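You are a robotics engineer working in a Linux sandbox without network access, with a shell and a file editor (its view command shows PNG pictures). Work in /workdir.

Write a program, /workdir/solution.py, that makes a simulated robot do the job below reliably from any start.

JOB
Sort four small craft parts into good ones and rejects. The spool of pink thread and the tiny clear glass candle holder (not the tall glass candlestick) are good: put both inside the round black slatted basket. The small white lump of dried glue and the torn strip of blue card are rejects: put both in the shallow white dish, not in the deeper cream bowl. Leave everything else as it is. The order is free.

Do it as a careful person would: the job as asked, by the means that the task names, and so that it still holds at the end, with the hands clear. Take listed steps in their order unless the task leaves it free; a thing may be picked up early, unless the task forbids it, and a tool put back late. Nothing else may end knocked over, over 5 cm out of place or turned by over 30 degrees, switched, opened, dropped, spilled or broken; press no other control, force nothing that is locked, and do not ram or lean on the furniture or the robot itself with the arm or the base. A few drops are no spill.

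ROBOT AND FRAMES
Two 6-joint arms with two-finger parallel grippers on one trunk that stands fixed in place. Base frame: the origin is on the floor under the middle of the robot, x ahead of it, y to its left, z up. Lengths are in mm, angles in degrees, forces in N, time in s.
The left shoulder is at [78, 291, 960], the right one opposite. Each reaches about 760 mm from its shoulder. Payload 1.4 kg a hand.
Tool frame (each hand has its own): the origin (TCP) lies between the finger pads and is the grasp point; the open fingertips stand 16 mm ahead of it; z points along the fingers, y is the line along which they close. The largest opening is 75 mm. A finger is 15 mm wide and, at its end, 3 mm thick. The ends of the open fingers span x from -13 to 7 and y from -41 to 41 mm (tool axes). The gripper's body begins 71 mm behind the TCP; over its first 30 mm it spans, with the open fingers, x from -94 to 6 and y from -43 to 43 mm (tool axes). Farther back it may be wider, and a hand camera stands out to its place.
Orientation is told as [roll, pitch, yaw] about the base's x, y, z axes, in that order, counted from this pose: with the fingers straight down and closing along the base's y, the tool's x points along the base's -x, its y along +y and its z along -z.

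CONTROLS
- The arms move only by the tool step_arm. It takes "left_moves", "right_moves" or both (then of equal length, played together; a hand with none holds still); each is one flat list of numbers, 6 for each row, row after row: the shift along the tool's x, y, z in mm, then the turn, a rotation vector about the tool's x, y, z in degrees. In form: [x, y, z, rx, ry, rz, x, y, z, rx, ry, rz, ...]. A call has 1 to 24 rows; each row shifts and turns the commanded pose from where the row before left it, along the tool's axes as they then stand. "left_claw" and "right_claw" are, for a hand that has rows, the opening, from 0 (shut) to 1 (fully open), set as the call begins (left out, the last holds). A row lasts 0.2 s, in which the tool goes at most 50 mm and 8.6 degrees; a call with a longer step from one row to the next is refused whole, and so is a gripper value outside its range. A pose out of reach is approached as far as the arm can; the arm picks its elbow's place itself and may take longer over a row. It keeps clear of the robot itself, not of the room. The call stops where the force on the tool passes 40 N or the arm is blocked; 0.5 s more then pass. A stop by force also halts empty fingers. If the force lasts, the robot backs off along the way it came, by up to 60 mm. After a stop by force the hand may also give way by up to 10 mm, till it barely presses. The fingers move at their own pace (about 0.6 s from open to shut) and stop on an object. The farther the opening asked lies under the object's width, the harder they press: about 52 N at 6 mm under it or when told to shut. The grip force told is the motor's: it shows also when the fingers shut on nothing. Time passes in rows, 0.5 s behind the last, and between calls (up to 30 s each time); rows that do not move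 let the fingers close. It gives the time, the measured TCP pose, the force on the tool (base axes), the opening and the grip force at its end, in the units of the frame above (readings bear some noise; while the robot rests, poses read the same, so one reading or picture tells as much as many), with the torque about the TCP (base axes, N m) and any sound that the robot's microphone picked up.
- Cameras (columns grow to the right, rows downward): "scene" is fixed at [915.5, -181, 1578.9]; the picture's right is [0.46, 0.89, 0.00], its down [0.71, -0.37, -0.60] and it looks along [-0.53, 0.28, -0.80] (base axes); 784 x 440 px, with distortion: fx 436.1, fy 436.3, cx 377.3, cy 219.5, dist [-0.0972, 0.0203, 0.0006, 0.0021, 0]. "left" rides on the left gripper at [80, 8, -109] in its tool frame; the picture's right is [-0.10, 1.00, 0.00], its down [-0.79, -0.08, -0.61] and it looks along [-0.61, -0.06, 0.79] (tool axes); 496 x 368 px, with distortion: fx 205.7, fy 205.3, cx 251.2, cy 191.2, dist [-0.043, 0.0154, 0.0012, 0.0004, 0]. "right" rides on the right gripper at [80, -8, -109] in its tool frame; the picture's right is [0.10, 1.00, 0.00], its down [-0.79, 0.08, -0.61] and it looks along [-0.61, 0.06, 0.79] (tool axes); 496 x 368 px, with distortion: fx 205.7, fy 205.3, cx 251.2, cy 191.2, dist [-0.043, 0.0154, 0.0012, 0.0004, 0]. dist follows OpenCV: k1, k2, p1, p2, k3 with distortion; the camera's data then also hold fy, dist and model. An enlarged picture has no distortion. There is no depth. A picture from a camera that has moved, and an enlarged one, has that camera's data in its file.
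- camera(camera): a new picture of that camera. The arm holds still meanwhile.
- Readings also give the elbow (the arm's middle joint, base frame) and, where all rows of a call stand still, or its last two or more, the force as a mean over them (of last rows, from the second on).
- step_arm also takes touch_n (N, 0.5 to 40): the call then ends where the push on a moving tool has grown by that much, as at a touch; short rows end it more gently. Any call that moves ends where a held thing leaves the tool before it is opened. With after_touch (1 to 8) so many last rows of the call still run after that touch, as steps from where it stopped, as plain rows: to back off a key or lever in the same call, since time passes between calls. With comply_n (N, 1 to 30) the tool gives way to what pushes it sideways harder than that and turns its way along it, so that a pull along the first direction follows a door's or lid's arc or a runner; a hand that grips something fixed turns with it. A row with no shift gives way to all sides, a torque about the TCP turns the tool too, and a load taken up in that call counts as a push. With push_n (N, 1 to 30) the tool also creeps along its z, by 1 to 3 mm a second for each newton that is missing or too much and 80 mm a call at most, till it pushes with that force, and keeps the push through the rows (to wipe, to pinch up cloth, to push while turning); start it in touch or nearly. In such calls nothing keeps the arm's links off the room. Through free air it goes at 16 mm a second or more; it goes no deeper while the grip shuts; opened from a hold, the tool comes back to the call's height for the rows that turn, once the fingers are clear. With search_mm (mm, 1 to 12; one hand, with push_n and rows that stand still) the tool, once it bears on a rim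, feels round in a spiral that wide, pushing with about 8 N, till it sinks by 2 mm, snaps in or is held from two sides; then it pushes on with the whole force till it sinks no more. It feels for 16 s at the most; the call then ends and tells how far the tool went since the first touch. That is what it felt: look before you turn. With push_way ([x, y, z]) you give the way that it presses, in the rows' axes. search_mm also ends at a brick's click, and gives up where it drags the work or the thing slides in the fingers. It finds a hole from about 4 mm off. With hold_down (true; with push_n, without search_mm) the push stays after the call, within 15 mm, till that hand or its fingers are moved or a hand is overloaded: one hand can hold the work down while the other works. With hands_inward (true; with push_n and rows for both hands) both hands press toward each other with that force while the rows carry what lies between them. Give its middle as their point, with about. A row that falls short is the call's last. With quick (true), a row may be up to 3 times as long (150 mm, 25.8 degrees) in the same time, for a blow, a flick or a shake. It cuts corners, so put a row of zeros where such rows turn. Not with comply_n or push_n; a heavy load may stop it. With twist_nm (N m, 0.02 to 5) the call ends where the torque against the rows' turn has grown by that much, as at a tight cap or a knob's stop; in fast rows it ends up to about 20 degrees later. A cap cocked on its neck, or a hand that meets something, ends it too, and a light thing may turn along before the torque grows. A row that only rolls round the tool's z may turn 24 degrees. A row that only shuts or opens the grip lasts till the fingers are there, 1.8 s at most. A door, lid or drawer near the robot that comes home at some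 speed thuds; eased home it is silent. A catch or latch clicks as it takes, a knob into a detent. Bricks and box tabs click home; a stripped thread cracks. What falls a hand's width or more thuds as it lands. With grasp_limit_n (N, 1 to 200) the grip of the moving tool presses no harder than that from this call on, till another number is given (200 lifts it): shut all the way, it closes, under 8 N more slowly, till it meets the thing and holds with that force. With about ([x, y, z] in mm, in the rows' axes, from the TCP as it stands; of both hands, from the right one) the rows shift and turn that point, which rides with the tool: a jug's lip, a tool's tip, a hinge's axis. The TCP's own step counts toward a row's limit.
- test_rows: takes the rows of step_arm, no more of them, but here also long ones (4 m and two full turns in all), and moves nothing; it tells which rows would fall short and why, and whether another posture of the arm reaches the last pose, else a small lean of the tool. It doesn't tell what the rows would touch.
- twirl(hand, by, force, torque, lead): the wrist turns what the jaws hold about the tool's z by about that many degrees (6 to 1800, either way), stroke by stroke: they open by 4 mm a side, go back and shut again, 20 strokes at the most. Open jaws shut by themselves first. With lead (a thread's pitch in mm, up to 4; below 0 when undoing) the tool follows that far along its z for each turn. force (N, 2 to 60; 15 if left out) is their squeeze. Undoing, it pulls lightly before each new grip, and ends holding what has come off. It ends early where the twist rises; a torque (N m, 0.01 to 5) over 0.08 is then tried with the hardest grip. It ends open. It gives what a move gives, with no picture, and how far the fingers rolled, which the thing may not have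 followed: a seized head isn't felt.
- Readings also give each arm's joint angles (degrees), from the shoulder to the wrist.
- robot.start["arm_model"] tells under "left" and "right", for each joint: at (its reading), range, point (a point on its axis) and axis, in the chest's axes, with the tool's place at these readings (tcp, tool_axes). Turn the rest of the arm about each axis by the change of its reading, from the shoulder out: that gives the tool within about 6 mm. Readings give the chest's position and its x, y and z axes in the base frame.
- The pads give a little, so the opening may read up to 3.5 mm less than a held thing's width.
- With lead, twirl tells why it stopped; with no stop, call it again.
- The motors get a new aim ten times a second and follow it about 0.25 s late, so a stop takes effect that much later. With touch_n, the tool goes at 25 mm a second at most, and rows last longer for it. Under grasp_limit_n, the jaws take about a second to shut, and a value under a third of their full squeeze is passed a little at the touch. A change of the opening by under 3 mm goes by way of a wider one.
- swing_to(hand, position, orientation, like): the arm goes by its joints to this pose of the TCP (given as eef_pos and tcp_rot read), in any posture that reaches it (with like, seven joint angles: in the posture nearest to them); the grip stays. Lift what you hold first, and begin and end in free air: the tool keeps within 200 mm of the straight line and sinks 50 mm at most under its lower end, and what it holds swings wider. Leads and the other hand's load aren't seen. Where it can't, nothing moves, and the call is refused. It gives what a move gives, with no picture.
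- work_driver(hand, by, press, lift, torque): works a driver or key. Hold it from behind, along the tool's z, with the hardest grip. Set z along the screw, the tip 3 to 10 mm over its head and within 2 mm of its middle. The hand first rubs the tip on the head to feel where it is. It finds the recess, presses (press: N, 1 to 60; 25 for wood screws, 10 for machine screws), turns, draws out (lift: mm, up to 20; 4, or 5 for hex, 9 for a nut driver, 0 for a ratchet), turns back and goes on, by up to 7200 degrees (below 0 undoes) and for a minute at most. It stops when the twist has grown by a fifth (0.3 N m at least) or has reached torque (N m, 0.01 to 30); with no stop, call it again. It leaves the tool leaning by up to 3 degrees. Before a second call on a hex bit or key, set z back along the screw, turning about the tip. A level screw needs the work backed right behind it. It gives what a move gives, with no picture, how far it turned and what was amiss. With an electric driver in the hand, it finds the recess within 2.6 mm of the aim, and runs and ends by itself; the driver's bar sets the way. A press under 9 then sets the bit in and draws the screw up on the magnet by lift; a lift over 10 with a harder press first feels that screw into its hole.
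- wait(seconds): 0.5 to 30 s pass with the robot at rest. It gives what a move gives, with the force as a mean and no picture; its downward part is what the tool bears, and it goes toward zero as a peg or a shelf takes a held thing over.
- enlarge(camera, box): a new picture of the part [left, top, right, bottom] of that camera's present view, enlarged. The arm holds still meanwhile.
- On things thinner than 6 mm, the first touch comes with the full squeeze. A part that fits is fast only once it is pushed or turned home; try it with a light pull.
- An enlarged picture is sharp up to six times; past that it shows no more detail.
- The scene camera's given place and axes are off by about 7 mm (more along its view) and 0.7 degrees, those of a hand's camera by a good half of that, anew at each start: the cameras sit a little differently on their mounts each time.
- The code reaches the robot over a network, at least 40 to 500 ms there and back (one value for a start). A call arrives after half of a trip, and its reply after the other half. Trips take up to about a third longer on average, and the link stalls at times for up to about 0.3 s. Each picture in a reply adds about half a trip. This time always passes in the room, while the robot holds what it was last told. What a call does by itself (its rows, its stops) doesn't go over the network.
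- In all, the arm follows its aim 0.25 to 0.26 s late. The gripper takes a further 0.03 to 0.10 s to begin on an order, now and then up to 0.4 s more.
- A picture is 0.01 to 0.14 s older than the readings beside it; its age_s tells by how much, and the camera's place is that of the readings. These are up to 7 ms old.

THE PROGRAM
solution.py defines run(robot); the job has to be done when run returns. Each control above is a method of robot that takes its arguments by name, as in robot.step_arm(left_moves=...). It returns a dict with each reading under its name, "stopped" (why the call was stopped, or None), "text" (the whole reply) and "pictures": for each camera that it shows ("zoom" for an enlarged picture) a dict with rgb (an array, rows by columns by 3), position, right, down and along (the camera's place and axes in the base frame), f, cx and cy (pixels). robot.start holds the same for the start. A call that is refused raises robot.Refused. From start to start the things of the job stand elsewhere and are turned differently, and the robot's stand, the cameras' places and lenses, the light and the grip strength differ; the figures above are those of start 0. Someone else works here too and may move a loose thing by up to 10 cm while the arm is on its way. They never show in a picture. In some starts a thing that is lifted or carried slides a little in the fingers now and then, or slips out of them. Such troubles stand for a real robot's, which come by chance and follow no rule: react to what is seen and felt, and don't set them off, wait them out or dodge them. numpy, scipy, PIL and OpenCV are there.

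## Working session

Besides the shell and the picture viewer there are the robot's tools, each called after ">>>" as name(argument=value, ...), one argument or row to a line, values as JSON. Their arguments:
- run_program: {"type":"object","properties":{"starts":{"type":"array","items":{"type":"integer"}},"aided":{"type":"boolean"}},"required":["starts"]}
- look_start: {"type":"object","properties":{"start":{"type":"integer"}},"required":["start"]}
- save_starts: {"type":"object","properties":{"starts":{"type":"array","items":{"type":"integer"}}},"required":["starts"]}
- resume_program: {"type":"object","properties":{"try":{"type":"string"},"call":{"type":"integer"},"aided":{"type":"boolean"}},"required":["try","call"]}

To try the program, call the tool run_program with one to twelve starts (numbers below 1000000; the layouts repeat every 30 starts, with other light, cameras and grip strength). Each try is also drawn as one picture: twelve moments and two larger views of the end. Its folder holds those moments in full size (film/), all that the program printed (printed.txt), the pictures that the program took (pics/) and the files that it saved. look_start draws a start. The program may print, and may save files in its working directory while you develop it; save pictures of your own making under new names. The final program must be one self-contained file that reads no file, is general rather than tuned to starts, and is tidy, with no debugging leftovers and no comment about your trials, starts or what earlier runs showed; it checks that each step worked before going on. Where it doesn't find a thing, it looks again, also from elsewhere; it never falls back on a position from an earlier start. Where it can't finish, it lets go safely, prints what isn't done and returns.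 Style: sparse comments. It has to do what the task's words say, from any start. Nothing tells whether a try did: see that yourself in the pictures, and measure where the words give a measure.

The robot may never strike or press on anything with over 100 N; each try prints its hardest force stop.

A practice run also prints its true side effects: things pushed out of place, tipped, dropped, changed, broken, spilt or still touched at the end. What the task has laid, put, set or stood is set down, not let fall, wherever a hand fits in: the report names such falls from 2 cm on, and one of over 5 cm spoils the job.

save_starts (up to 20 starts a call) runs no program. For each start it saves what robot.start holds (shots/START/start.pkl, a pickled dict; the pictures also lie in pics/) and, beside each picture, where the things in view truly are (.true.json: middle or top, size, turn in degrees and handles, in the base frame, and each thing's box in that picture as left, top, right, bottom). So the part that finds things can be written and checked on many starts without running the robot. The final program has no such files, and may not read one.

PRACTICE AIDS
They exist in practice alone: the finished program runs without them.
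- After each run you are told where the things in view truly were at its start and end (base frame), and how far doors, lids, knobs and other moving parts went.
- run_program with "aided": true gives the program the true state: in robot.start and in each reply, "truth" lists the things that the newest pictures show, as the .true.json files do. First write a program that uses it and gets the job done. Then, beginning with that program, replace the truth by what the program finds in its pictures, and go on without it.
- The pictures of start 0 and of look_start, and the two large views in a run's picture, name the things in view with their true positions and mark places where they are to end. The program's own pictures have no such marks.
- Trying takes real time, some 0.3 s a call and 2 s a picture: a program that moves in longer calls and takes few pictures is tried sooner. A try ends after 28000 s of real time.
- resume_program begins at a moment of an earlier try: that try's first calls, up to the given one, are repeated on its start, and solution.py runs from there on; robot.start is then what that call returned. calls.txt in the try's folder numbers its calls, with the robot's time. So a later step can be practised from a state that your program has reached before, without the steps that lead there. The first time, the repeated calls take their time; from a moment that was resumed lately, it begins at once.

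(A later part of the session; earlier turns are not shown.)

```bash
cd /workdir && cat src/e_plan.py src/b_arm.py
```

```text
def cheapest(cost, penalty):
    """The candidate with the least sum of both; the dear penalty is worked out only as far as needed."""
    best, least = None, np.inf
    order = np.argsort(cost)
    for start in range(0, len(order), 200):
        batch = order[start:start + 200]
        if cost[batch[0]] >= least:
            break
        total = cost[batch] + penalty(batch)
        if total.min() < least:
            best, least = batch[total.argmin()], total.min()
    return best


def crowding(p, R, gap, obstacles, wanted):
    """Penalty for a hand that comes down to these poses with less room than wanted."""
    points = carried(p, R, hand_points(gap))
    room = np.min([clearance(points + lift * UP, obstacles) for lift in (0, 25)], axis=0)
    room = np.minimum(room, points[:, hand_points(gap)[:, 2] < -50, 2].min(1) - TABLE - 12)
    return np.where(room < 0.3 * wanted, np.inf, 25 * np.maximum(1 - room / wanted, 0) ** 2)


def plan_grasp(arm, part, obstacles, goal, failed, last):
    """Pose and opening with which to take the part, leaning as far as the reach to its goal calls for.

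    It shuns the attitudes that have failed, and keeps to the last pose where it can.
    """
    outward = bearing(part.at - arm.base)
    distance = norm((goal.at - arm.base)[:2])
    far, shallow = ramp(distance, 590, 680), ramp(distance, 650, 690) * (len(failed) < 3)
    gaps = OPENING[part.kind] - np.array([0, 10])
    height, ahead = (np.interp(shallow, [0, 1], v) for v in GRIP_AT["glue" if part.lying else part.kind])
    if goal.kind == "dish" or part.lying:
        freedom = 50 if part.kind == "glue" else 30
        off_middle = [0, 14, 24] if part.kind == "card" else [0]
        skew, flip, tilt, lean, gap, short = grid(np.linspace(-1, 1, 11), [0, 180], np.arange(0, 51, 5),
                                                  np.arange(-30, 31, 5), gaps, off_middle)
        heading = part.yaw + flip + freedom * skew
        place = part.at - short[:, None] * level(part.yaw + flip)
        cost = 4 * np.abs(skew) + 11 * skew ** 2 + 0.3 * short
        cost += 0.9 * np.abs(lean) + 0.15 * np.abs(tilt - 12 - 13 * far)
    else:
        swing, tilt, lean, gap, extra = grid(np.arange(-100, 101, 10), np.arange(0, 61, 5), np.arange(-20, 21, 10),
                                             gaps, [0, 5])
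        heading, place, ahead = outward + swing, part.at, ahead + extra[:, None]
        cost = 0.6 * np.abs(lean) + 0.25 * np.abs(tilt - 22 - 23 * far) + 2 * extra
    cost += 0.04 * np.abs(wrap(heading - outward)) + 0.4 * (gaps[0] - gap)
    R = attitude(heading, tilt, lean)
    if last is not None:
        cost += np.clip(norm(rotvec(R @ last[1].T)) - 3, 0, 10)
    cost += sum(5 * (norm(rotvec(R @ other.T)) < 14) for other in failed)
    p = place + height * UP - ahead * R[..., 2]
    x_up, y_up, z_up = R[:, 2].T
    lowest = p[:, 2] + 16 * z_up + np.minimum(7 * x_up, -5 * x_up) - (gap / 2 + 3) * np.abs(y_up)
    p[:, 2] += np.maximum(part.at[2] + 1 - lowest, 0)
    cost[~arm.reaches(p, R, slack=1)] = np.inf
    cost += 8 * ~arm.reaches(p, R, slack=5)

    def penalty(i):
        wide, slim = (crowding(p[i], R[i], g, obstacles, 11) for g in gaps)
        aligned = carried(part.at, turn(heading[i, None] * UP), part.shape)  # as the closing fingers turn it
        return np.where(gap[i] == gaps[0], wide, slim) + 2 * np.maximum(6 - clearance(aligned, obstacles), 0)

    best = cheapest(cost, penalty)
    return None if best is None else (p[best], R[best], gap[best])


def plan_release(arm, held, upright, gap, goal, obstacles, blocked, earlier=None):
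    """The pose that sets the held points down in the container as low and as upright as the reach allows.

    It shuns the blocked spots. Also gives the search's parameters; handed in as `earlier`, they are only refined.
    """
    outward = bearing(goal.at - arm.base)
    facing = bearing(upright[:, 1]) - 90
    rng = np.random.default_rng(0)
    middle, scales = ([-10, 0, 0, 5, 10], (1.0, 0.4, 0.15)) if earlier is None else (earlier, (0.12,))
    sorted_parts = [thing for thing in obstacles if thing is not goal and goal.holds(thing)]
    others = [thing for thing in obstacles if thing not in sorted_parts]
    fingers = np.vstack([finger_points(gap, -1), finger_points(gap, 1)])
    aside = 0 if sorted_parts else 12
    off_wall, apart = (9, 14) if goal.kind == "basket" else (6, 6)
    resting = goal.surface(goal.at) + (held @ upright[2]).mean() - (held @ upright[2]).min()
    plan = None
    for scale in scales:
        x = middle + scale * rng.normal(size=(6000, 5)) * [22, 22, 45, 14, 16]
        x[0], x[:, 4] = middle, np.maximum(x[:, 4], 0)
        out, left, swing, tilt, lift = x.T
        R = turn(tilt[:, None] * level(outward - 90)) @ turn((outward + swing - facing)[:, None] * UP) @ upright
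        spot = goal.at + out[:, None] * level(outward) + left[:, None] * level(outward + 90)
        p = spot - (R @ held.mean(0))
        points = carried(p, R, held)
        rise = (goal.surface(points) - points[..., 2]).max(1) + lift
        p, points = p + rise[:, None] * UP, points + rise[:, None, None] * UP
        fall = points[..., 2].mean(1) - resting
        sideways = np.abs(((spot - goal.at) * R[..., 1]).sum(1))
        cost = fall + 2 * np.maximum(fall - 35, 0) + 0.25 * np.abs(tilt) + 0.04 * np.abs(swing)
        cost += 0.8 * np.maximum(aside - sideways, 0) + 0.05 * np.hypot(out, left)
        cost += 0.4 * np.maximum(2 * aside - np.hypot(out, left), 0) * (goal.kind == "basket")
        cost += sum(0.7 * np.maximum(25 - norm((spot - other)[:, :2]), 0) for other in blocked)
        rim = WALLS[goal.kind][1][0] - norm((points - goal.at)[..., :2]).max(1)
        cost += 0.2 * np.maximum(14 - rim, 0) ** 2
        cost[~arm.reaches(p, R, slack=2) | (rim < 7)] = np.inf

        def penalty(i):
            inside = np.concatenate([points[i], carried(p[i], R[i], fingers)], axis=1)
            beside = np.clip(1 - clearance(inside, sorted_parts) / apart, 0, 2)
            return crowding(p[i], R[i], gap, others, off_wall) + 1.3 * apart * beside ** 2

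        best = cheapest(cost, penalty)
        if best is not None:
            middle, plan = x[best], (p[best], R[best], x[best])
    return plan


def route(arm, goal, body, obstacles, pace):
    """A path to the pose that keeps the given points of the hand over everything on the way."""
    path = [arm.commanded()] + arm.arc(arm.commanded(), goal, pace)
    points = carried(np.array([p for p, _ in path]), np.array([R for _, R in path]), body)
    lifts = np.maximum(TABLE + 60 - points[..., 2].min(1), 0)
    for _ in range(15):
        lifts += 8 * (clearance(points + lifts[:, None, None] * UP, obstacles) < 28)
    steps = np.arange(len(path))
    lifts = (lifts - 0.5 * pace * np.maximum(np.abs(steps[:, None] - steps) - 1, 0)).max(1)
    return [arm.above(p, R, lift) for (p, R), lift in zip(path, lifts)] + [goal]


class Arm:
    """One arm. Poses are given in the frame of the map; `shift` and `twist` lead there from the readings."""

    def __init__(self, robot, side):
        self.robot, self.side, self.state = robot, side, robot.start
        foot = robot.start["arm_model"][side]["point"][0]
        self.base = np.array(robot.start["chest position"]) + [foot[0], foot[1], 0]
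        self.shift, self.twist = np.zeros(3), np.zeros(3)
        self.aim, self.dropped = self.reading(), False

    def reading(self):
        R = Rotation.from_euler("xyz", self.state[self.side + "_tcp_rot"], degrees=True).as_matrix()
        return np.array(self.state[self.side + "_eef_pos"], float), R @ DOWN

    def pose(self):
        p, R = self.reading()
        return p + self.shift, turn(self.twist) @ R

    @property
    def gap(self):
        return self.state[self.side + "_finger_gap"]

    def as_read(self, p, R):
        return p - self.shift, turn(-self.twist) @ R

    def joints(self, p, R):
        """Swing, shoulder, elbow bend, wrist tilt, yaw and roll for a pose as read, and the arm's stretch."""
        x, y, z = R[..., 0], R[..., 1], R[..., 2]
        w = p - HAND_OFFSET * x - HAND * z - self.base
        swing = bearing(w)
        out, left = level(swing), level(swing + 90)
        tilt = np.arctan2((z * out).sum(-1), -z[..., 2])
        yaw = np.arcsin(np.clip((z * left).sum(-1), -1, 1))
        back = -np.cos(tilt)[..., None] * out - np.sin(tilt)[..., None] * UP
        roll = np.arctan2((y * back).sum(-1), (x * back).sum(-1))
        r = norm(w[..., :2]) - SHOULDER_OFFSET - WRIST * np.sin(tilt)
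        h = w[..., 2] + WRIST * np.cos(tilt)
        stretch = np.hypot(r, h)
        bend = np.arccos(np.clip((stretch ** 2 - UPPER_ARM ** 2 - FOREARM ** 2) / (2 * UPPER_ARM * FOREARM), -1, 1))
        shoulder = np.arctan2(r, h) - np.arctan2(FOREARM * np.sin(bend), UPPER_ARM + FOREARM * np.cos(bend))
        return np.stack([swing, *np.degrees([shoulder, bend, tilt, yaw, roll])], -1), stretch

    def forward(self, q):
        swing, shoulder, bend, tilt, yaw, roll = q
        a, b, c = np.radians([shoulder, shoulder + bend, 180 - tilt])
        r = SHOULDER_OFFSET + UPPER_ARM * np.sin(a) + FOREARM * np.sin(b) + WRIST * np.sin(c)
        h = UPPER_ARM * np.cos(a) + FOREARM * np.cos(b) + WRIST * np.cos(c)
        R = Rotation.from_euler("ZYX", [swing, -tilt, yaw], degrees=True).as_matrix() @ turn(roll * UP) @ DOWN
        return self.base + r * level(swing) + h * UP + R @ [HAND_OFFSET, 0, HAND], R

    def reaches(self, p, R, slack=3.0, bent=0.0):
        p, R = self.as_read(p, R)
        q, stretch = self.joints(p, R)
        pitch = 180 - ELBOW_ZERO - q[..., 1] - q[..., 2] - q[..., 3]
        camera = p + R @ CAMERA
        off_trunk = np.maximum(camera[..., 0] - TRUNK_FRONT, camera[..., 2] - TRUNK_TOP) > 2 * slack
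        return ((stretch < 515.5 - slack - bent) & (q[..., 2] < 150) & (np.abs(pitch) < 87 - slack)
                & (np.abs(q[..., 4]) < 80) & (np.abs(q[..., 5]) < 117 - slack) & off_trunk)

    def above(self, p, R, height):
        """The pose so much higher, tilted outward as far as the reach demands."""
        p = p + height * UP
        axis = level(bearing(p - self.base) - 90)
        for extra in np.arange(0, 40, 1.5):
            if self.reaches(p, turn(extra * axis) @ R, bent=min(height / 5, 5)):
                return p, turn(extra * axis) @ R
        while not self.reaches(p, R) and norm((p - self.base)[:2]) > 300:
            p = p - 5 * level(bearing(p - self.base))
        return p, R

    @staticmethod
    def line(start, end, pace):
        (p0, R0), (p1, R1) = start, end
        w = rotvec(R1 @ R0.T)
        n = int(max(norm(p1 - p0) / pace, norm(w) / 6)) + 1
        return [(p0 + (p1 - p0) * t, turn(w * t) @ R0) for t in np.arange(1, n + 1) / n]

    def arc(self, start, end, pace):
        q0, q1 = (self.joints(*self.as_read(*pose))[0] for pose in (start, end))
        n = int(1.3 * len(self.line(start, end, pace))) + 1
        poses = [self.forward(q0 + (q1 - q0) * t) for t in np.arange(1, n + 1) / n]
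        return [(p + self.shift, turn(self.twist) @ R) for p, R in poses]

    def step(self, poses, **options):
        """One call through the poses as read; false where it ended early."""
        rows = []
        for (p0, R0), (p1, R1) in zip([self.aim] + poses, poses):
            rows += [*(R0.T @ (p1 - p0)), *rotvec(R0.T @ R1)]
        self.state = self.robot.step_arm(**{self.side + "_moves": [float(v) for v in rows]}, **options)
        self.dropped |= "left the tool" in self.state["text"]
        ended = bool(self.state["stopped"]) or "out of reach" in self.state["text"]
        self.aim = self.reading() if ended or norm(poses[-1][0] - self.reading()[0]) > 35 else poses[-1]
        return not ended

    def play(self, path, **options):
        poses = [self.aim]
        for pose in path:
            poses += self.line(poses[-1], self.as_read(*pose), 45)
        return all(self.step(poses[i:i + 24], **options) for i in range(1, len(poses), 24))

    def commanded(self):
        return self.aim[0] + self.shift, turn(self.twist) @ self.aim[1]

    def move(self, p, R, pace=20, **options):
        return self.play(self.line(self.commanded(), (p, R), pace), **options)

    def steer(self, p, R, pace=8):
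        """Moves to the pose, allowing for the way the soft joints trail their command at present."""
        now, aim = self.pose(), self.commanded()
        lag, twist = aim[0] - now[0], rotvec(aim[1] @ now[1].T)
        target = p + lag * min(1, 22 / (norm(lag) + 1e-6)), turn(twist * min(1, 2 / (norm(twist) + 1e-6))) @ R
        for _ in range(20):
            if not self.reaches(*target, slack=0):
                target = target[0] - level(bearing(p - self.base)), target[1]
        return self.move(*target, pace=pace)

    def descend(self, p, R, heights, slack=9):
        """Comes down to the pose in stages; false if the hand is held up by more than the slack."""
        for height in heights:
            stage, tolerance = self.above(p, R, height), 2 if height == heights[-1] else 7
            for _ in range(2):
                if not self.steer(*stage):
                    return False
                miss = self.pose()[0] - stage[0]
                if max(norm(miss[:2]), miss[2]) < tolerance:
                    break
            if miss[2] > slack:
                return False
        return True

    def land(self):
        """Lowers the fingertips until the table stops them; gives how much higher it is than mapped."""
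        p, R = self.commanded()
        for depth in range(4, 33, 4):
            before = self.pose()[0][2]
            self.move(p - depth * UP, R, pace=4)
            now = self.pose()[0][2]
            if before - now < 1.5 and now - (p[2] - depth) > 7:
                break
        return carried(*self.pose(), hand_points(self.gap))[:, 2].min() - TABLE - 1

    def squeeze(self, gap, widest, force):
        """Closes the fingers, easing them up while the table or its edge holds them wider; true if it did."""
        self.grip(gap, 7, grasp_limit_n=force)
        held_back, top = self.gap > widest, self.pose()[0][2] + 3.5
        for _ in range(9):
            if self.gap > widest and self.pose()[0][2] < top:
                p, R = self.commanded()
                self.move(p + 3.5 * UP, R, pace=2)
        if held_back:
            self.rest()
        return held_back

    def grip(self, gap, rows=1, **options):
        self.step([self.aim] * rows, **{self.side + "_claw": float(np.clip(gap / FULL_GAP, 0, 1))}, **options)

    def rest(self):
        self.step([self.aim])

    def tucked(self, swing=None):
        swing = self.joints(*self.reading())[0][0] if swing is None else swing
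        return self.base + 195 * level(swing) + 35 * UP, attitude(swing, 5)

    def park(self):
        """Folds the arm and swings it out to the side, clear of the table and of the scene camera's view."""
        folded, aside = self.tucked(), self.tucked(85 * np.sign(self.base[1]))
        self.play(self.arc(self.commanded(), folded, 35) + self.arc(folded, aside, 35))
```

```bash
cd /workdir && cat src/a_geometry.py && cat src/z_dev.py && cat brief.py r_glue.py
```

```text
"""Sorts four craft parts: spool and candle holder into the basket, glue lump and card into the dish."""
import copy

import cv2
import numpy as np
from scipy.optimize import least_squares
from scipy.spatial.transform import Rotation

TABLE = 750.0
UP = np.array([0.0, 0.0, 1.0])
DOWN = np.diag([-1.0, 1.0, -1.0])

GOALS = {"glass": "basket", "spool": "basket", "card": "dish", "glue": "dish"}
LOW_PARTS = ("card", "glue")
SIGNS = {"glass": "busy", "spool": "pink", "card": "blue", "glue": "pale"}
LEAST_SCORE = {"glass": 0.52, "spool": 0.6, "card": 0.62, "glue": 0.69}
SHADED_SCORE = {"glass": 0.5, "spool": 0.4, "card": 0.4, "glue": 0.4}
LEAST_AREA = {"glass": 65, "spool": 130, "card": 300, "glue": 350}
OPENING = {"spool": 54, "glass": 56, "card": 42, "glue": 64}
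SQUEEZE = {"spool": 18, "glass": 18, "card": 3, "glue": 14}
WIDTH = {"spool": (21, 46), "glass": (22, 38), "card": (6, 21), "glue": (26, 46)}
REACH = {"part": 780, "dish": 750, "basket": 850}
HIGH_LOOK, LOW_LOOK = 70, 34
CARD_FOOT = 15.5

# Places for the hand camera to search, as radius and bearing from the arm's base.
STATIONS = ((560, 35), (560, 15), (420, 15), (420, 37), (420, 59), (560, 55), (690, 30), (700, 12))

# Grip height on the part and its place ahead of the TCP, each for a near and a far goal.
GRIP_AT = {"spool": ((32, 40), (2, 4)), "glass": ((23, 28), (2, 7)),
           "card": ((5, 5), (11, 11)), "glue": ((5, 5), (10, 10))}

# Container walls as (radius, height) of foot and rim, and their half thickness.
WALLS = {"basket": ((59.5, 4.0), (77.0, 72.7), 3.3), "dish": ((32.0, 5.0), (54.0, 23.0), 1.0)}

UPPER_ARM, FOREARM, WRIST, HAND, HAND_OFFSET, SHOULDER_OFFSET = 264.0, 252.2, 73.8, 166.7, 44.0, 20.0
ELBOW_ZERO = 13.8
FULL_GAP = 75.0
CAMERA = np.array([80.0, -8.0, -109.0])
TRUNK_FRONT, TRUNK_TOP = 196.0, 880.0
SCALE = 1.5


def turn(degrees):
    return Rotation.from_rotvec(degrees, degrees=True).as_matrix()


def rotvec(matrix):
    return Rotation.from_matrix(matrix).as_rotvec(degrees=True)


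def attitude(heading, tilt, lean=0.0):
    """Tool axes with the fingers tilted from straight down toward the heading, and leant to its left."""
    angles = np.stack(np.broadcast_arrays(heading, lean, -np.asarray(tilt)), -1)
    return Rotation.from_euler("ZXY", angles, degrees=True).as_matrix() @ DOWN


def level(degrees):
    a = np.radians(degrees)
    return np.stack([np.cos(a), np.sin(a), 0 * a], -1)


def bearing(v):
    return np.degrees(np.arctan2(v[..., 1], v[..., 0]))


def wrap(angle, period=360):
    return (angle + period / 2) % period - period / 2


def norm(v):
    return np.linalg.norm(v, axis=-1)


def ramp(values, low, high):
    return np.clip((values - low) / (high - low), 0, 1)


def grid(*axes):
    return [a.ravel().astype(float) for a in np.meshgrid(*axes, indexing="ij")]


def alike(a, b):
    return norm(a[0] - b[0]) < 20 and norm(rotvec(a[1] @ b[1].T)) < 14


def carried(p, R, points):
    return p[..., None, :] + points @ np.swapaxes(R, -1, -2)


def revolve(profile, n=24):
    return np.vstack([r * level(np.arange(n) * 360 / n) + z * UP for r, z in profile])


def lay(spool):
    return spool[:, [2, 0, 1]] + [-21.5, 0, 14]


BALL = revolve([(0.5, -0.87), (0.87, -0.5), (1, 0), (0.87, 0.5), (0.5, 0.87), (0, 1)], 10)
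SPOOL = [revolve([(r, low), (r, high)]) for r, low, high in ((12.5, 4, 39), (14, 0, 4), (14, 39, 43))]

# The glue lump as balls (x, y, z, radius) and strings; it is gripped securely only across its y.
LOBES = np.array([(3, 11, 8, 5), (7.5, -11.5, 6.5, 5), (-6.5, -4.5, 2.5, 8), (-9, 8.5, 4.5, 6),
                  (5.5, 0, 3.5, 9), (-11.5, 1, 3, 5), (-1, -9, 4.5, 4)])
STRINGS = np.array([[(15, -1, 12.5), (-17.5, 18, 20)], [(20, -3.5, 7.5), (2, -4, 18.5)]])
OVERTURNED = np.diag([1, -1, -1]) @ turn([0, 15, 0])

SHAPES = {
    "spool": revolve([(14, 0), (14, 43)]),
    "glass": revolve([(13.5, 0), (16, 28)]),
    "glue": revolve([(12, 0), (17, 6), (10, 16)], 16),
    "card": np.array([(x, y, z) for x in np.linspace(-34.5, 34.5, 7) for y, z in ((-9, 0), (9, 0), (0, 17.5))]),
    "dish": revolve([(32, 0), (54.8, 22.7), (54.1, 24)], 72),
    "basket": revolve([(59.2, 0), (60.4, 12.5), (76.8, 68.2), (77.3, 70.2), (76.3, 72.4), (74.3, 73.2)], 72),
}


class Thing:
    def __init__(self, kind, xy, yaw=0.0, lying=False, floor=0.0, score=1.0):
        self.kind, self.yaw, self.lying, self.score = kind, yaw, lying, score
        self.at = np.array([xy[0], xy[1], TABLE + floor])
        self.shape = lay(SHAPES[kind]) if lying and kind == "spool" else SHAPES[kind]

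    def points(self, body=None):
        return carried(self.at, turn(self.yaw * UP), self.shape if body is None else body)

    def holds(self, other):
        return norm((other.at - self.at)[:2]) < WALLS[self.kind][1][0] - 6

    def surface(self, points):
        """Height of a container's inside under the points."""
        (r0, z0), (r1, z1), thickness = WALLS[self.kind]
        return TABLE + np.interp(norm((points - self.at)[..., :2]) + 2 * thickness, [r0, r1], [z0, z1])

    def distance(self, points):
        d = points - self.at
        if self.kind in WALLS:
            (r0, z0), (r1, z1), thickness = WALLS[self.kind]
            r, z = np.hypot(d[..., 0], d[..., 1]) - r0, d[..., 2] - z0
            t = np.clip((r * (r1 - r0) + z * (z1 - z0)) / ((r1 - r0) ** 2 + (z1 - z0) ** 2), 0, 1)
            wall = np.hypot(r - t * (r1 - r0), z - t * (z1 - z0))
            beneath = (z < z1 - z0) & (z * (r1 - r0) < r * (z1 - z0)) & (r > 0)
            return np.where(beneath, np.maximum(r - (r1 - r0), -wall), wall) - thickness
        length, radius, height = self.shape.max(0)
        along = np.maximum(np.abs(d @ level(self.yaw)) - (length - radius), 0)
        beside, over = np.hypot(along, d @ level(self.yaw + 90)) - radius, d[..., 2] - height
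        return np.where(np.minimum(beside, over) > 0, np.hypot(beside, over), np.maximum(beside, over))


def finger_points(gap, side):
    points = []
    for s in np.arange(0, 73, 4.8):
        back = max(-5 - 1.15 * s, -94)
        for x in np.linspace(7, back, 2 + int(s // 25)):
            for y in (0, np.interp(s, [0, 26, 56, 72], [3, 7.5, 20, 26])):
                points.append((x, side * (gap / 2 + y), 16 - s))
    return np.array(points)


def body_points(gap):
    return np.column_stack(grid([-94, -45, 7], np.linspace(-1, 1, 7) * max(43, gap / 2 + 26), [-56, -72, -90]))


def hand_points(gap):
    camera = np.column_stack(grid([73, 85, 97], [-18, 2], [-129, -117, -104]))
    stalk = np.column_stack(grid(np.arange(-10, 75, 12), [-8], [-114]))
    wrist = revolve([(32, -120), (36, -170)], 8) - [HAND_OFFSET, 0, 0]
    return np.vstack([finger_points(gap, -1), finger_points(gap, 1), body_points(gap), camera, stalk, wrist])


def clearance(points, obstacles):
    gaps = [thing.distance(points).min(-1) for thing in obstacles]
    return np.min(gaps + [np.full(points.shape[:-2], 1e3)], axis=0)


import pickle, traceback, time as _time
np.set_printoptions(precision=1, suppress=True, linewidth=220, legacy='1.25')
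NAMES = dict(spool='thread spool', glass='small glass candle holder', glue='dried glue wad', card='torn card scrap', dish='trinket dish', basket='round slatted basket')
TRUTH, VIEWS, JOB = {}, [], []
_print = print


def print(*a):
    if str(a[0]).startswith(('Not done', 'Stopped', 'The ')): _print(*a)
    _print(*a, file=_LOG, flush=True)


class Spy:
    def __init__(s, robot):
        s.r, s.start, s.Refused, s.n = robot, robot.start, robot.Refused, 0
        s.take(robot.start)

    def take(s, reply):
        for t in reply.get('truth', []):
            old = TRUTH.get(t['name'])
            held = JOB and JOB[0].load is not None and t['name'] == NAMES.get(JOB[0].kind)
            if old and 'centre' in t and norm(np.array(t['centre']) - old['centre']) > 4 and not held:
                print('  MOVED', t['name'], old['centre'], t['centre'], 'call', s.n)
            elif old and t['name'] in (NAMES['dish'], NAMES['basket'], 'ring light') and (t['centre'] != old['centre'] or t['tilt'] > 1):
                print('  NUDGE', t['name'], np.array(t['centre']) - old['centre'], 'yaw', t['yaw'] - old['yaw'], 'tilt', t['tilt'], 'call', s.n)
            TRUTH[t['name']] = t
        if reply.get('stopped'):
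            print('  STOP call', s.n, reply['stopped'])
        if 'out of reach' in reply.get('text', ''):
            print('  SHORT call', s.n, [l for l in reply['text'].splitlines() if 'out of reach' in l][0][60:300], reply.get('right_joint angles'))
        return reply

    def __getattr__(s, name):
        def call(**kw):
            s.n += 1
            return s.take(getattr(s.r, name)(**kw))
        return call


def offset():
    job = JOB[0]
    d = [(job.things[k].at - TRUTH[NAMES[k]]['centre']) * [1, 1, 0] for k in WALLS if k in job.things and NAMES[k] in TRUTH]
    return np.zeros(3) if not d else min(d, key=norm) if norm(d[0] - d[-1]) > 12 else np.mean(d, 0)


def show(part):
    if part is None: return 'none'
    t = TRUTH.get(NAMES[part.kind]); s = '%s %.2f at %s yaw %d%s' % (part.kind, part.score, part.at[:2].round(), part.yaw, ' lying' * part.lying)
    if t:
        s += ' err %s' % (part.at - t['centre'] - offset())[:2]
        if part.kind in ('card', 'glue'): s += ' eyaw %d' % wrap(part.yaw - t['yaw'] - 110 * (part.kind == 'glue'), 180)
    return s


def state(tag):
    job = JOB[0]; a = job.arm; q, Q = a.pose(); st = a.state; t = TRUTH.get(NAMES.get(job.kind))
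    tips = carried(q, Q, np.vstack([finger_points(a.gap, 1), finger_points(a.gap, -1)]))[:, 2].min() - TABLE
    print('  %-7s #%d' % (tag, job.robot.n), 'tips %.1f' % tips, 'cmd', a.commanded()[0] - q, 'F', np.array(st['right_wrist_force']), 'gap', a.gap, st['right_grip_force'],
          *(('obj(tool)', (t['centre'] + offset() - q) @ Q, 'z', t['centre'][2], 'tilt', t['tilt']) if t else ()))


def keep(tag, view, kind):
    job = JOB[0]
    if any(v['view']['rgb'] is view.rgb for v in VIEWS[-3:]): return
    d = dict(view.__dict__); d['clear'] = np.uint8(d['clear'])
    VIEWS.append(dict(view=d, tag=tag, truth=copy.deepcopy(TRUTH), offset=offset(), args=(kind,), kind=job.kind, held=job.load is not None, sorted=set(job.sorted),
                      things={k: (t.at.copy(), t.yaw, t.lying, t.score) for k, t in job.things.items()}, call=job.robot.n, pose=job.arm.pose(), gap=job.arm.gap))


def hook(owner, name, before=None, after=None):
    get, put = (owner.get, owner.__setitem__) if isinstance(owner, dict) else (lambda n: getattr(owner, n), lambda n, v: setattr(owner, n, v))
    f = get(name)
    def g(*a, **k):
        if before: before(*a, **k)
        r = f(*a, **k)
        if after: after(r, *a, **k)
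        return r
    put(name, g)


def _pick(job, kind):
    job.kind = kind; print('PICK', kind, job.arm.state['time'], show(job.things[kind]))
def _plan(r, arm, part, *a):
    if r is None: print('! no grasp plan', show(part))
    else:
        q = arm.joints(*r[:2])[0]; print('  plan tilt %d yaw %d roll %d gap %d r %d' % (q[3], q[4], q[5], r[2], norm((part.at - arm.base)[:2])), 'skew %d' % wrap(bearing(r[1][:, 1]) - 90 - part.yaw, 180))
def _spot(r, job, kind):
    print('  spot' if r else '! lost', show(job.things.get(kind)), '(close %s)' % LAST[0])
LAST = ['']
def _match(r, view, guess, *a):
    if view.f[0] > 300 and view.position[2] < 1200: LAST[0] = '%.2f' % r.score; keep('close', view, guess.kind)
def _look(r, job):
    keep('hand', r[0], None); print('  look #%d' % job.robot.n, r[1], 'twist', job.arm.twist, 'shift', job.arm.shift - offset(), 'mounts', len(job.mounts))
def _sight(r, job, view, kind, spots):
    keep('sight', view, kind)
    for p in r: print('  sight', show(p))
def _inside(r, view, kind, c):
    keep('inside', view, kind); print('  inside' if r else '! not inside', kind, show(r))
def _follow(r, job, view, *a, **k):
    if r and not k and job.robot.n > 1: print('! follow #%d' % job.robot.n, 'scene' if view.position[2] > 1200 else 'hand', [show(job.things[k]) for k in WALLS if k in job.things])

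G = globals()
hook(Job, 'pick', _pick, lambda r, *a: state('picked' if r else '! failed'))
hook(G, 'plan_grasp', None, _plan)
hook(G, 'plan_release', None, lambda r, arm, held, up, gap, goal, *a: print('  fall %d' % (carried(r[0], r[1], held)[:, 2].mean() - goal.surface(goal.at) - (held @ up[2]).mean() + (held @ up[2]).min()), r[2]) if r else print('! no release plan'))
hook(G, 'match_part', None, _match)
hook(G, 'find_inside', None, _inside)
hook(Job, 'spot', None, _spot)
hook(Job, 'look', None, _look)
hook(Job, 'sight', None, _sight)
hook(Job, 'follow', None, _follow)
hook(Job, 'survey', lambda job, kinds: print('SURVEY', list(kinds)))
hook(Job, 'look_over', lambda job, t: print('OVER', t))
hook(Job, 'peer', None, lambda r, job, kind: print('! peer', kind, r))
hook(Job, 'settle', None, lambda r, job, goal: state('settled'))
hook(Job, 'draw_out', lambda job, part, play: setattr(job, 'n1', job.robot.n), lambda r, job, part, play: job.robot.n > job.n1 and state('! drawn'))
hook(Job, 'put_back', lambda job: state('! putback'))
hook(Job, 'lower', None, lambda r, *a: state('lowered' if r else '! notlowered'))
hook(Arm, 'grip', lambda a, gap, *r, **k: gap == 0 and state('down'), lambda r, a, gap, *x, **k: gap == 0 and state('shut'))
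hook(Arm, 'squeeze', None, lambda r, a, *g: r and state('! eased'))
hook(Arm, 'land', None, lambda r, a: (setattr(a, 'n0', getattr(a, 'n0', 0) + 1), state('landed')))
hook(Arm, 'steer', None, lambda r, a, p, R, **k: JOB[0].load is not None and print('    steer #%d' % a.robot.n, 'miss', a.pose()[0] - p, 'z %.0f' % (p[2] - TABLE), 'cmd', a.commanded()[0] - a.pose()[0], 'F', np.array(a.state['right_wrist_force']), 'room %.1f' % clearance(carried(*a.pose(), hand_points(a.gap)), [JOB[0].things[GOALS[JOB[0].kind]]])))
hook(Arm, 'descend', None, lambda r, a, p, R, h, *x: r or state('! heldup %s' % (h,)))
hook(Job, '__init__', None, lambda r, job, robot: (JOB.append(job), setattr(job, 'kind', None)))
_run = run


def run(robot):
    global _LOG
    _LOG = open('dev.txt', 'w')
    try:
        _run(Spy(robot))
    except Exception:
        traceback.print_exc(file=__import__('sys').stdout); print(traceback.format_exc())
    pickle.dump(VIEWS, open('views.pkl', 'wb'))
    print('end cpu %d' % _time.process_time())
import sys,re,glob,os
runs=[]
for a in sys.argv[1:]: runs+=sorted(glob.glob(f'/workdir/runs/{a}*'),key=lambda s:int(s.split('start')[-1]))
for r in runs:
    out=[]
    for l in open(f'{r}/dev.txt'):
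        l=l.strip()
        if l.startswith('PICK'): out.append('\n   '+l.split()[1].upper())
        elif l.startswith('SURVEY') and out: out.append('survey')
        elif l.startswith('OVER') and out: out.append('over')
        elif 'MOVED' in l:
            n=[float(x) for x in re.findall(r'-?\d+\.\d+',l)];w=l.split('[')[0].split()
            out.append('mv:%s(%d,%d,%d)#%s'%({'holder':'glass','scrap':'card'}.get(w[-1],w[-1]),n[3]-n[0],n[4]-n[1],n[5]-n[2],l.split()[-1]))
        elif 'NUDGE' in l: out.append('nudge#'+l.split()[-1])
        elif l.startswith('landed'): out.append('L'+l.split()[3])
        elif 'STOP' in l: out.append('STOP#'+l.split()[2]+('left' if 'left the' in l else l[14:90]))
        elif 'SHORT' in l: out.append('SHORT#'+l.split()[2])
        elif l.startswith('fall'): out.append('f'+l.split()[1])
        elif l.startswith('spot'): out.append('s'+l.split()[2]+('' if 'err' not in l else '(%d,%d)'%tuple(float(x) for x in l.split('err [')[1].split(']')[0].split())))
        elif l.startswith('picked'): out.append('g'+l.split('gap ')[1].split()[0])
        elif l.startswith('! notl'): out.append('!notlowered')
        elif l.startswith(('! held','! fail','! putb','! eased')): out.append('!'+l.split()[1]+'#'+l.split('#')[1].split()[0]+' gap'+l.split('gap ')[1].split()[0])
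        elif l.startswith(('!','Traceback','Not done','Stopped')): out.append(l[:150])
    print(os.path.basename(r),' '.join(out))


_run2 = run
def run(robot):
    robot.start.setdefault('arm_model', {'right': {'point': [[60.0, -300.0, -40.9]]}, 'left': {'point': [[60.0, 300.0, -40.9]]}})
    def seed(r, job, robot):
        job.handled = set(GOALS); job.sorted = set(DONE); job.released = {}
    hook(Job, '__init__', None, seed)
    _run2(robot)
DONE = ['glass', 'spool']
```

```bash
cd /workdir && cat src/c_view.py src/d_find.py src/d_parts.py
```

```text
def sample(image, uv):
    count = uv.size // 2
    rows = np.zeros((count // 1024 + 1, 1024, 2), np.float32)
    rows.reshape(-1, 2)[:count] = uv.reshape(-1, 2)
    values = cv2.remap(image, rows, None, cv2.INTER_LINEAR, borderMode=cv2.BORDER_CONSTANT)
    return values.reshape((-1,) + image.shape[2:])[:count].reshape(uv.shape[:-1] + image.shape[2:])


def blur(image, sigma):
    return cv2.GaussianBlur(image, (0, 0), sigma)


def disc(radius):
    size = 2 * int(round(radius)) + 1
    return cv2.getStructuringElement(cv2.MORPH_ELLIPSE, (size, size))


class View:
    """A picture with its camera."""

    def __init__(self, picture):
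        self.rgb = np.asarray(picture["rgb"])
        self.position = np.array(picture["position"], float)
        self.axes = self.stated = np.array([picture["right"], picture["down"], picture["along"]], float)
        self.f = np.array([picture["f"], picture.get("fy", picture["f"])])
        self.centre = np.array([picture["cx"], picture["cy"]])
        self.dist = picture.get("dist", np.zeros(5))
        self.size = np.array(self.rgb.shape[1::-1])
        self.clear = np.zeros(self.rgb.shape[:2], np.float32)
        self.clear[4:-4, 4:-4] = 1

    def moved(self, pivot, twist, shift):
        view, Q = copy.copy(self), turn(twist)
        view.position, view.axes = pivot + shift + Q @ (self.position - pivot), self.axes @ Q.T
        return view

    def enlarged(self, picture):
        """An enlarged picture of the same camera, placed and masked as this one is."""
        view = View(picture)
        view.position, view.axes = self.position, view.axes @ self.stated.T @ self.axes
        pixels = np.stack(np.meshgrid(*map(np.arange, view.size)), -1)
        view.clear *= sample(self.clear, self.project(self.position + view.ray(pixels))) > 0.99
        return view

    def patch(self, at, size, along=None):
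        """The picture of a camera in the same place that faces the point, at a fixed scale there."""
        view, half = copy.copy(self), int(size * SCALE / 2)
        along = at - self.position if along is None else along
        right = np.cross(self.axes[1], along)
        view.axes = np.array([axis / norm(axis) for axis in (right, np.cross(along, right), along)])
        view.f, view.dist = np.full(2, SCALE * view.depth(at)), np.zeros(5)
        view.centre = half - SCALE * view.axes[:2] @ (at - self.position)
        offsets = np.stack(np.meshgrid(*[np.arange(-half, half + 1) / SCALE] * 2), -1)
        uv = self.project(at + offsets @ view.axes[:2])
        shrink = self.f[0] / norm(at - self.position) / SCALE
        view.rgb = sample(blur(self.rgb, 0.4 * shrink) if shrink > 1.5 else self.rgb, uv)
        view.clear = np.float32(sample(self.clear, uv) > 0.99)
        return view

    def ray(self, uv):
        return (uv - self.centre) / self.f @ self.axes[:2] + self.axes[2]

    def ground(self, uv, z):
        """Where the ray through a pixel of an undistorted picture meets that height."""
        ray = self.ray(uv)
        return self.position + ray * (z - self.position[2]) / min(ray[2], -0.05)

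    def depth(self, points):
        return (points - self.position) @ self.axes[2]

    def overlooks(self, spots):
        """Those spots of the table that it sees, and not at a grazing angle."""
        steep = (norm(spots - self.position) < 2 * (self.position[2] - TABLE)) & (self.depth(spots) > 40)
        return spots[steep & (np.abs(2 * self.project(spots) / self.size - 1).max(1) < 1.1)]

    def project(self, points):
        d = (points - self.position) @ self.axes.T
        x, y = (np.clip(d[..., i] / np.maximum(d[..., 2], 1e-3), -4, 4) for i in (0, 1))
        k1, k2, p1, p2, _ = self.dist
        r2 = x * x + y * y
        k = 1 + r2 * (k1 + r2 * k2)
        u = x * k + 2 * p1 * x * y + p2 * (r2 + 2 * x * x)
        v = y * k + 2 * p2 * x * y + p1 * (r2 + 2 * y * y)
        return np.stack([u, v], -1) * self.f + self.centre

    def mask(self, *bodies):
        """The pixels that these convex bodies cover."""
        image = np.zeros(self.clear.shape, np.uint8)
        for points in bodies:
            points = points[self.depth(points) > 5]
            if len(points):
                cv2.fillConvexPoly(image, cv2.convexHull(np.int32(16 * self.project(points))), 1, shift=4)
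        return image

    def without(self, bodies, margin):
        view = copy.copy(self)
        for points in bodies:
            width = min(margin * self.f[0] / norm(points - self.position).mean(), 25)
            view.clear = view.clear * (1 - cv2.dilate(self.mask(points), disc(width)))
        return view

    def outline(self, points, spacing):
        """Evenly spaced points on a convex thing's outline, with the outward normals in the picture."""
        points = points[self.depth(points) > 0.3 * norm(points - self.position)]
        if len(points) < 10:
            return np.zeros((0, 3)), np.zeros((0, 2))
        uv = self.project(points)
        ring = cv2.convexHull(uv.astype(np.float32), returnPoints=False)[:, 0]
        ring = np.append(ring, ring[0])
        run = np.concatenate([[0], np.cumsum(norm(np.diff(points[ring], axis=0)))])
        at = np.arange(0, run[-1], spacing)
        here, ahead = (np.column_stack([np.interp(s, run, c) for c in points[ring].T]) for s in (at, at + 0.5))
        tangent = self.project(ahead) - self.project(here)
        normals = tangent[:, ::-1] * [1, -1] / (norm(tangent)[:, None] + 1e-9)
        return here, normals * np.sign(np.median(((self.project(here) - uv.mean(0)) * normals).sum(1)))

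    def relief(self, kind, distance):
        """A picture in which that container is higher than its surroundings."""
        red = np.log(blur(self.rgb[..., 0].astype(np.float32), 0.7) + 12)
        if kind == "dish":
            return red
        return cv2.morphologyEx(-red, cv2.MORPH_CLOSE, disc(min(5 * self.f[0] / distance, 16)))


def edge_points(relief, clear, uv, normals, reach, least):
    """The steepest outward fall near each point, and whether there is one."""
    offsets = np.arange(-reach, reach + 0.01, 0.25)
    line = uv[:, None] + offsets[:, None] * normals[:, None]
    fall = sample(relief, line - normals[:, None]) - sample(relief, line + normals[:, None])
    fall *= sample(clear, line) > 0.99
    best = (fall * (1 - 0.4 * (offsets / reach) ** 2)).argmax(1)
    rows = np.arange(len(uv))
    return line[rows, best], (fall[rows, best] > least) & (best > 0) & (best < len(offsets) - 1)


def jacobian(function, x):
    base = function(x)
    return np.stack([(function(x + 0.05 * e) - base) / 0.05 for e in np.eye(len(x))], -1)


def align(outlines, place, spread, clear, least=0.12):
    """The parameters x with which `place(x, i, points)` lays each outline i on edges, and how well each matches.

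    An outline is a function of x that gives its points and normals, paired with the picture that shows its edges.
    """
    rng = np.random.default_rng(0)
    x = np.zeros(len(spread))
    for scale, width in ((1.2, 3.0), (0.6, 2.5), (0.35, 1.5), (0.2, 1.0)):
        trials = rng.normal(size=(2500, len(x))) * spread * scale * rng.uniform(0.3, 1, (2500, 1))
        trials[0] = 0
        score = -0.15 * (((x + trials) / spread) ** 2).sum(1)
        for i, (curve, relief) in enumerate(outlines):
            points, normals = curve(x)
            if len(points):
                uv = place(x, i, points) + np.einsum("nij,tj->tni", jacobian(lambda y: place(y, i, points), x), trials)
                soft, step = blur(relief, width), 1.3 * width * normals
                fall = np.clip(sample(soft, uv - step) - sample(soft, uv + step), -least, 3 * least) - least
                score += (fall * (sample(clear, uv) > 0.99)).sum(1) / (3 * least)
        x = x + trials[score.argmax()]
    match = np.zeros(len(outlines))
    for reach in (5, 4, 3, 2.5, 2.5):
        found = []
        for i, (curve, relief) in enumerate(outlines):
            points, normals = curve(x)
            seen = sample(clear, place(x, i, points)) > 0.99 if len(points) else np.zeros(0, bool)
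            match[i] = 0
            if seen.sum() >= 20:
                points, normals = points[seen], normals[seen]
                uv = place(x, i, points)
                edges, good = edge_points(relief, clear, uv, normals, reach, least)
                match[i] = (good & (norm(edges - uv) < 1.6)).mean()
                if good.mean() > 0.4:
                    found.append((i, points[good], normals[good], edges[good]))
        if not found:
            break

        def misfit(y):
            # The points of one outline err together, so each outline counts as 20 of them at most.
            gaps = [((place(y, i, P) - edges) * n).sum(1) / (0.3 * reach) for i, P, n, edges in found]
            terms = [np.sign(g) * np.sqrt(np.log1p(g * g) * min(20 / len(g), 1)) for g in gaps]
            return np.concatenate(terms + [y / spread])

        x = least_squares(misfit, x, max_nfev=15).x
    return x, match


def fit_mount(view, p, R):
    """How far the hand camera sits from its stated place, from the outline of the open fingers."""
    outer = np.array([(7, 40.3, 15), (7, 42.5, 3), (7, 44.7, -10), (7, 57.2, -40)])
    inner = np.array([(-7.5, 38, 15), (-18, 38, 3), (-26, 38, -10)])
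    relief = -np.log(blur(view.rgb[..., 0].astype(np.float32), 0.6) + 12)

    def place(x, _, points):
        return view.project(carried(p, R, points - x))

    def finger(side):
        points, normals = [[7.2, 39 * side, 16]], [[0, -1]]
        for edge, outward in ((outer, side), (inner, -side)):
            edge = edge * [1, side, 1]
            for a, b in zip(edge, edge[1:]):
                du, dv = np.diff(place(0, 0, np.array([a, b])), axis=0)[0]
                points += [a + (b - a) * t for t in np.arange(0.06, 1, 0.125)]
                normals += [np.array([dv, -du]) / np.hypot(du, dv) * np.sign(dv) * outward] * 8
        return lambda x: (np.array(points), np.array(normals))

    x, match = align([(finger(side), relief) for side in (-1, 1)], place, np.full(3, 4.0), view.clear, 0.07)
    return x, match.min()


def fit_containers(view, pivot, containers, spread):
    """The camera's twist and shift that lay the containers on their pictures; their own shifts and matches."""
    def camera(x):
        return view.moved(pivot, x[:3], x[3:6])

    def slide(x, i):
        return np.append(x[6 + 2 * i:8 + 2 * i], 0)

    def place(x, i, points):
        return camera(x).project(points + slide(x, i))

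    def curve(i):
        def outline(x):
            points, normals = camera(x).outline(containers[i].points() + slide(x, i), 5)
            sharp = (points[:, 2] > TABLE + 20) | (containers[i].kind == "basket")  # the dish's foot is in its shade
            return points[sharp] - slide(x, i), normals[sharp]
        return outline

    outlines = [(curve(i), view.relief(c.kind, norm(c.at - view.position))) for i, c in enumerate(containers)]
    x, match = align(outlines, place, np.asarray(spread, float), view.clear)
    return x[:3], x[3:6], [slide(x, i) for i in range(len(containers))], match


def peaks(spots, score, count, apart):
    """The best spots that lie at least so far apart."""
    chosen = []
    score = score.copy()
    while len(chosen) < count and len(score) and score.max() > 0:
        chosen.append(score.argmax())
        score[norm(spots - spots[chosen[-1]]) < apart] = 0
    return chosen


def find_container(view, kind, spots):
    """The container among these spots of the table whose outline and colour fit best, or None."""
    radius, height = WALLS[kind][1]
    ring = level(np.arange(0, 360, 7.5))
    spots = view.overlooks(spots)
    if not len(spots):
        return None
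    relief = blur(view.relief(kind, np.median(norm(spots - view.position))), 1.0)
    inner, outer = (view.project(spots[:, None] + r * ring + height * UP) for r in (radius - 5, radius + 6))
    fall = np.clip(sample(relief, inner) - sample(relief, outer), -0.2, 0.3)
    score = (fall * (sample(view.clear, inner) * sample(view.clear, outer) > 0.99)).mean(1)
    found = []
    for i in peaks(spots, score - 0.07, 4, 40):
        thing = Thing(kind, spots[i])
        _, _, slides, match = fit_containers(view, thing.at, [thing], [0.01] * 6 + [5, 5])
        thing.at += slides[0]
        thing.score = match[0] + 2 * score[i]
        if match[0] < 0.7:
            continue
        if kind == "dish":
            inside = view.project(thing.at + revolve([(45, 15), (25, 5)]))
            colours = sample(view.rgb, inside)[sample(view.clear, inside) > 0.99]
            red, _, blue = (np.median(colours, axis=0) if len(colours) else np.zeros(3)) + 10.0
            thing.score += np.log(blue / 200) + 2 * min(np.log(blue / red), -0.15)
        if thing.score > 0.3:
            found.append(thing)
    return max(found, key=lambda thing: thing.score, default=None)


def channels(patch):
    return np.log(blur(patch.rgb.astype(np.float32), 0.8) + 8).transpose(2, 0, 1)


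def glitter(image, usable):
    """Fine detail that runs in all directions, as the facets of glass show it."""
    detail = blur(np.abs(image - blur(image, 2.5)), 1.2)
    grain = np.percentile(detail[usable], 30) if usable.any() else 1.0
    detail = ramp(detail, 1.5 * grain + 0.003, 3 * grain + 0.04) * usable
    angle = 2 * np.arctan2(*np.gradient(image))
    cos, sin, total = (blur(np.float32(detail * v), 3.5 * SCALE) for v in (np.cos(angle), np.sin(angle), 1))
    return detail * ramp(np.hypot(cos, sin) / (total + 0.01), 0.85, 0.55)


def cues(patch):
    """For each sign of a part, how strongly each pixel shows it."""
    red, green, blue = channels(patch)
    seen = patch.clear > 0
    grey = np.where(seen, patch.rgb[..., 1], np.median(patch.rgb[..., 1][seen])).astype(np.uint8)
    light = green - np.log(cv2.medianBlur(grey, 85) + np.float32(8))
    foreign = (np.hypot(red - green - 0.22, blue - green + 0.14) > 0.21) | (light > 0.5) | (light < -0.9)
    solid = cv2.morphologyEx(np.uint8(foreign | ~seen), cv2.MORPH_OPEN, disc(2.5 * SCALE))
    bare = (cv2.dilate(solid, disc(3 * SCALE)) == 0) & seen
    signs = {
        "pink": ramp(red + blue - 2 * green, 0.3, 0.5) * ramp(red - green, 0.3, 0.45) * ramp(red - green, 1.1, 0.9),
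        "blue": ramp(blue - red, -0.15, 0.1) * ramp(red, 5.4, 5.1),
        "pale": ramp(light, 0.1, 0.5) * ramp(red - green, 0.42, 0.3) * ramp(blue - green, 0.1, 0),
        "thin": ramp(cv2.morphologyEx(green, cv2.MORPH_TOPHAT, disc(4)), 0.03, 0.2),
        "busy": np.where(bare, glitter(green, bare), 0.3),
    }
    signs = {name: np.float32(np.where(seen, image, 0.3)) for name, image in signs.items()}
    return signs | {"vivid": np.float32(ramp(red - green, 0.45, 0.55) * seen)}


def around(mask, near, far):
    distance = cv2.distanceTransform(1 - mask, cv2.DIST_L2, 3) / SCALE
    return np.uint8((distance > near) & (distance < far))


def pattern(patch, part):
    """What a part shows in a patch, as terms of weight, sign and mask."""
    def mask(*bodies):
        return patch.mask(*map(part.points, bodies))

    def contrast(weight, sign, inside, near=0.5, far=6):
        return [(weight, sign, inside), (-weight, sign, around(inside, near, far))]

    if part.kind == "card":
        return contrast(1, "blue", mask(part.shape), far=9)
    if part.kind == "spool":
        thread, *ends = (lay(body) if part.lying else body for body in SPOOL)
        end = mask(min(ends, key=lambda body: norm(part.points(body).mean(0) - patch.position)))
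        return contrast(0.8, "pink", mask(thread) & ~end, far=9) + [(0.25, "pale", end)]
    if part.kind == "glue":
        lobes = [lobe[:3] + lobe[3] * BALL for lobe in LOBES]
        if part.lying:
            whole = mask(*(lobe @ OVERTURNED + 12 * UP for lobe in lobes))
            terms = contrast(0.93, "pale", whole)
        else:
            strings = mask(*(np.vstack([a + 0.6 * BALL, b + 0.6 * BALL]) for a, b in STRINGS))
            whole = strings | mask(*lobes)
            terms = contrast(0.7, "pale", whole) + contrast(0.7, "thin", strings, 0.7, 3)
        return terms + [(-1.2, "vivid", around(whole, 0, 7))]
    whole = mask(revolve([(14.5, 0), (17.5, 27)]))
    rim, foot = (mask(revolve([(r, z)])) - mask(revolve([(r - 4.5, z)])) for r, z in ((17.5, 26), (14.5, 2)))
    return [(0.6, "busy", whole), (0.7, "busy", rim | foot), (-1.3, "busy", around(whole, 1, 8)), (-0.6, "pale", whole)]


def fit_part(view, guess, turns, lying=False):
    """The part's best place within about 15 mm of the guess, scored by how well it matches there."""
    middle = guess.at + guess.shape[:, 2].mean() * UP
    patch = view.patch(middle, 130 if guess.kind == "card" else 110)
    best = Thing(guess.kind, guess.at, score=0)
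    if patch.clear.mean() < 0.2:
        return best
    signs, trim = cues(patch), int(15 * SCALE)

    def mean(image, mask):
        mask = np.float32(mask[trim:-trim, trim:-trim])
        return cv2.matchTemplate(image, mask, cv2.TM_CCORR) / max(mask.sum(), 150)

    for yaw in turns:
        part = Thing(guess.kind, guess.at, yaw, lying, guess.at[2] - TABLE)
        score = sum(weight * mean(signs[sign], mask) for weight, sign, mask in pattern(patch, part))
        _, part.score, _, where = cv2.minMaxLoc(score)
        part.at = part.at + patch.ground(patch.centre + where - trim, middle[2]) - middle
        best = part if part.score > best.score else best
    return best


def match_part(view, guess, handled=False):
    """The part near the guess, in the turn and posture that match best."""
    turns = np.arange(0, 360, 5) if guess.kind == "glue" else np.arange(0, 180, 10)
    part = fit_part(view, guess, turns if guess.kind in LOW_PARTS else [0])
    if guess.kind == "spool" or guess.kind == "glue" and handled:
        lying = fit_part(view, guess, turns, lying=True)
        part = lying if lying.score > part.score + 0.03 else part
    fine = np.arange(-4, 5, 2) if guess.kind in LOW_PARTS or part.lying else np.zeros(1)
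    return fit_part(view, part, part.yaw + fine, part.lying)


def find_parts(view, kind, spots, handled=False):
    """Every likely sighting of that part at these spots of the table."""
    spots = view.overlooks(spots)
    spots = spots[sample(view.clear, view.project(spots + 12 * UP)) > 0.99]
    if len(spots) < 20:
        return []
    plan = view.patch((spots.min(0) + spots.max(0)) / 2 + 12 * UP, np.ptp(spots, axis=0).max() + 60, along=-UP)
    shown = cv2.resize(cues(plan)[SIGNS[kind]], None, fx=0.25, fy=0.25, interpolation=cv2.INTER_AREA)
    score = sample(blur(shown, 2 * SCALE) - 0.7 * blur(shown, 6 * SCALE), plan.project(spots + 12 * UP) / 4)
    return [match_part(view, Thing(kind, spots[i]), handled) for i in peaks(spots, score - 0.17, 5, 35)]


def find_inside(view, kind, container):
    """The part as it lies in the container that is its goal, or None."""
    (foot, floor), (rim, top), _ = WALLS[container.kind]
    patch = view.patch(container.at + 15 * UP, 170)
    inside = patch.mask(container.points(revolve([(rim - 7, top)]))) * np.uint8(patch.clear)
    bottom = inside & patch.mask(container.points(revolve([(foot - 2, floor), (foot - 2, floor + 6)])))
    if bottom.sum() < 500:
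        return None
    signs, (red, green, blue) = cues(patch), channels(patch)
    red, warm = blur(red, 0.8), blur(red - blue, 0.8)

    def beside(other):
        return 1 - cv2.dilate(cv2.morphologyEx(np.uint8(other), cv2.MORPH_OPEN, disc(2 * SCALE)), disc(4 * SCALE))

    spool = np.uint8((signs["pink"] > 0.5) | (red > np.median(red[bottom > 0]) + 1.2))
    if kind == "glass":
        sparkle = cv2.morphologyEx(red, cv2.MORPH_TOPHAT, disc(5 * SCALE))
        shown = (sparkle + warm - np.median(warm[bottom > 0])) * bottom * beside(spool)
    elif kind == "spool":
        shown = cv2.erode(spool, disc(3.5 * SCALE)) * inside
    elif kind == "glue":
        shown = glitter(green, inside * beside(signs["blue"] > 0.5) > 0)
    else:
        shown = signs["blue"] * cv2.dilate(inside, disc(5 * SCALE))
    shown = cv2.morphologyEx(np.uint8(shown > 0.5), cv2.MORPH_CLOSE, disc(3 * SCALE))
    window = disc((SHAPES[kind][:, 0].max() + 3) * SCALE)
    _, area, _, where = cv2.minMaxLoc(blur(cv2.filter2D(shown / SCALE ** 2, -1, window), SCALE))
    if area < LEAST_AREA[kind]:
        return None
    part = Thing(kind, patch.ground(np.array(where), TABLE + floor + SHAPES[kind][:, 2].mean()), floor=floor)
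    if kind in ("card", "spool"):
        part = match_part(view, part)
    return part if container.holds(part) else None
```

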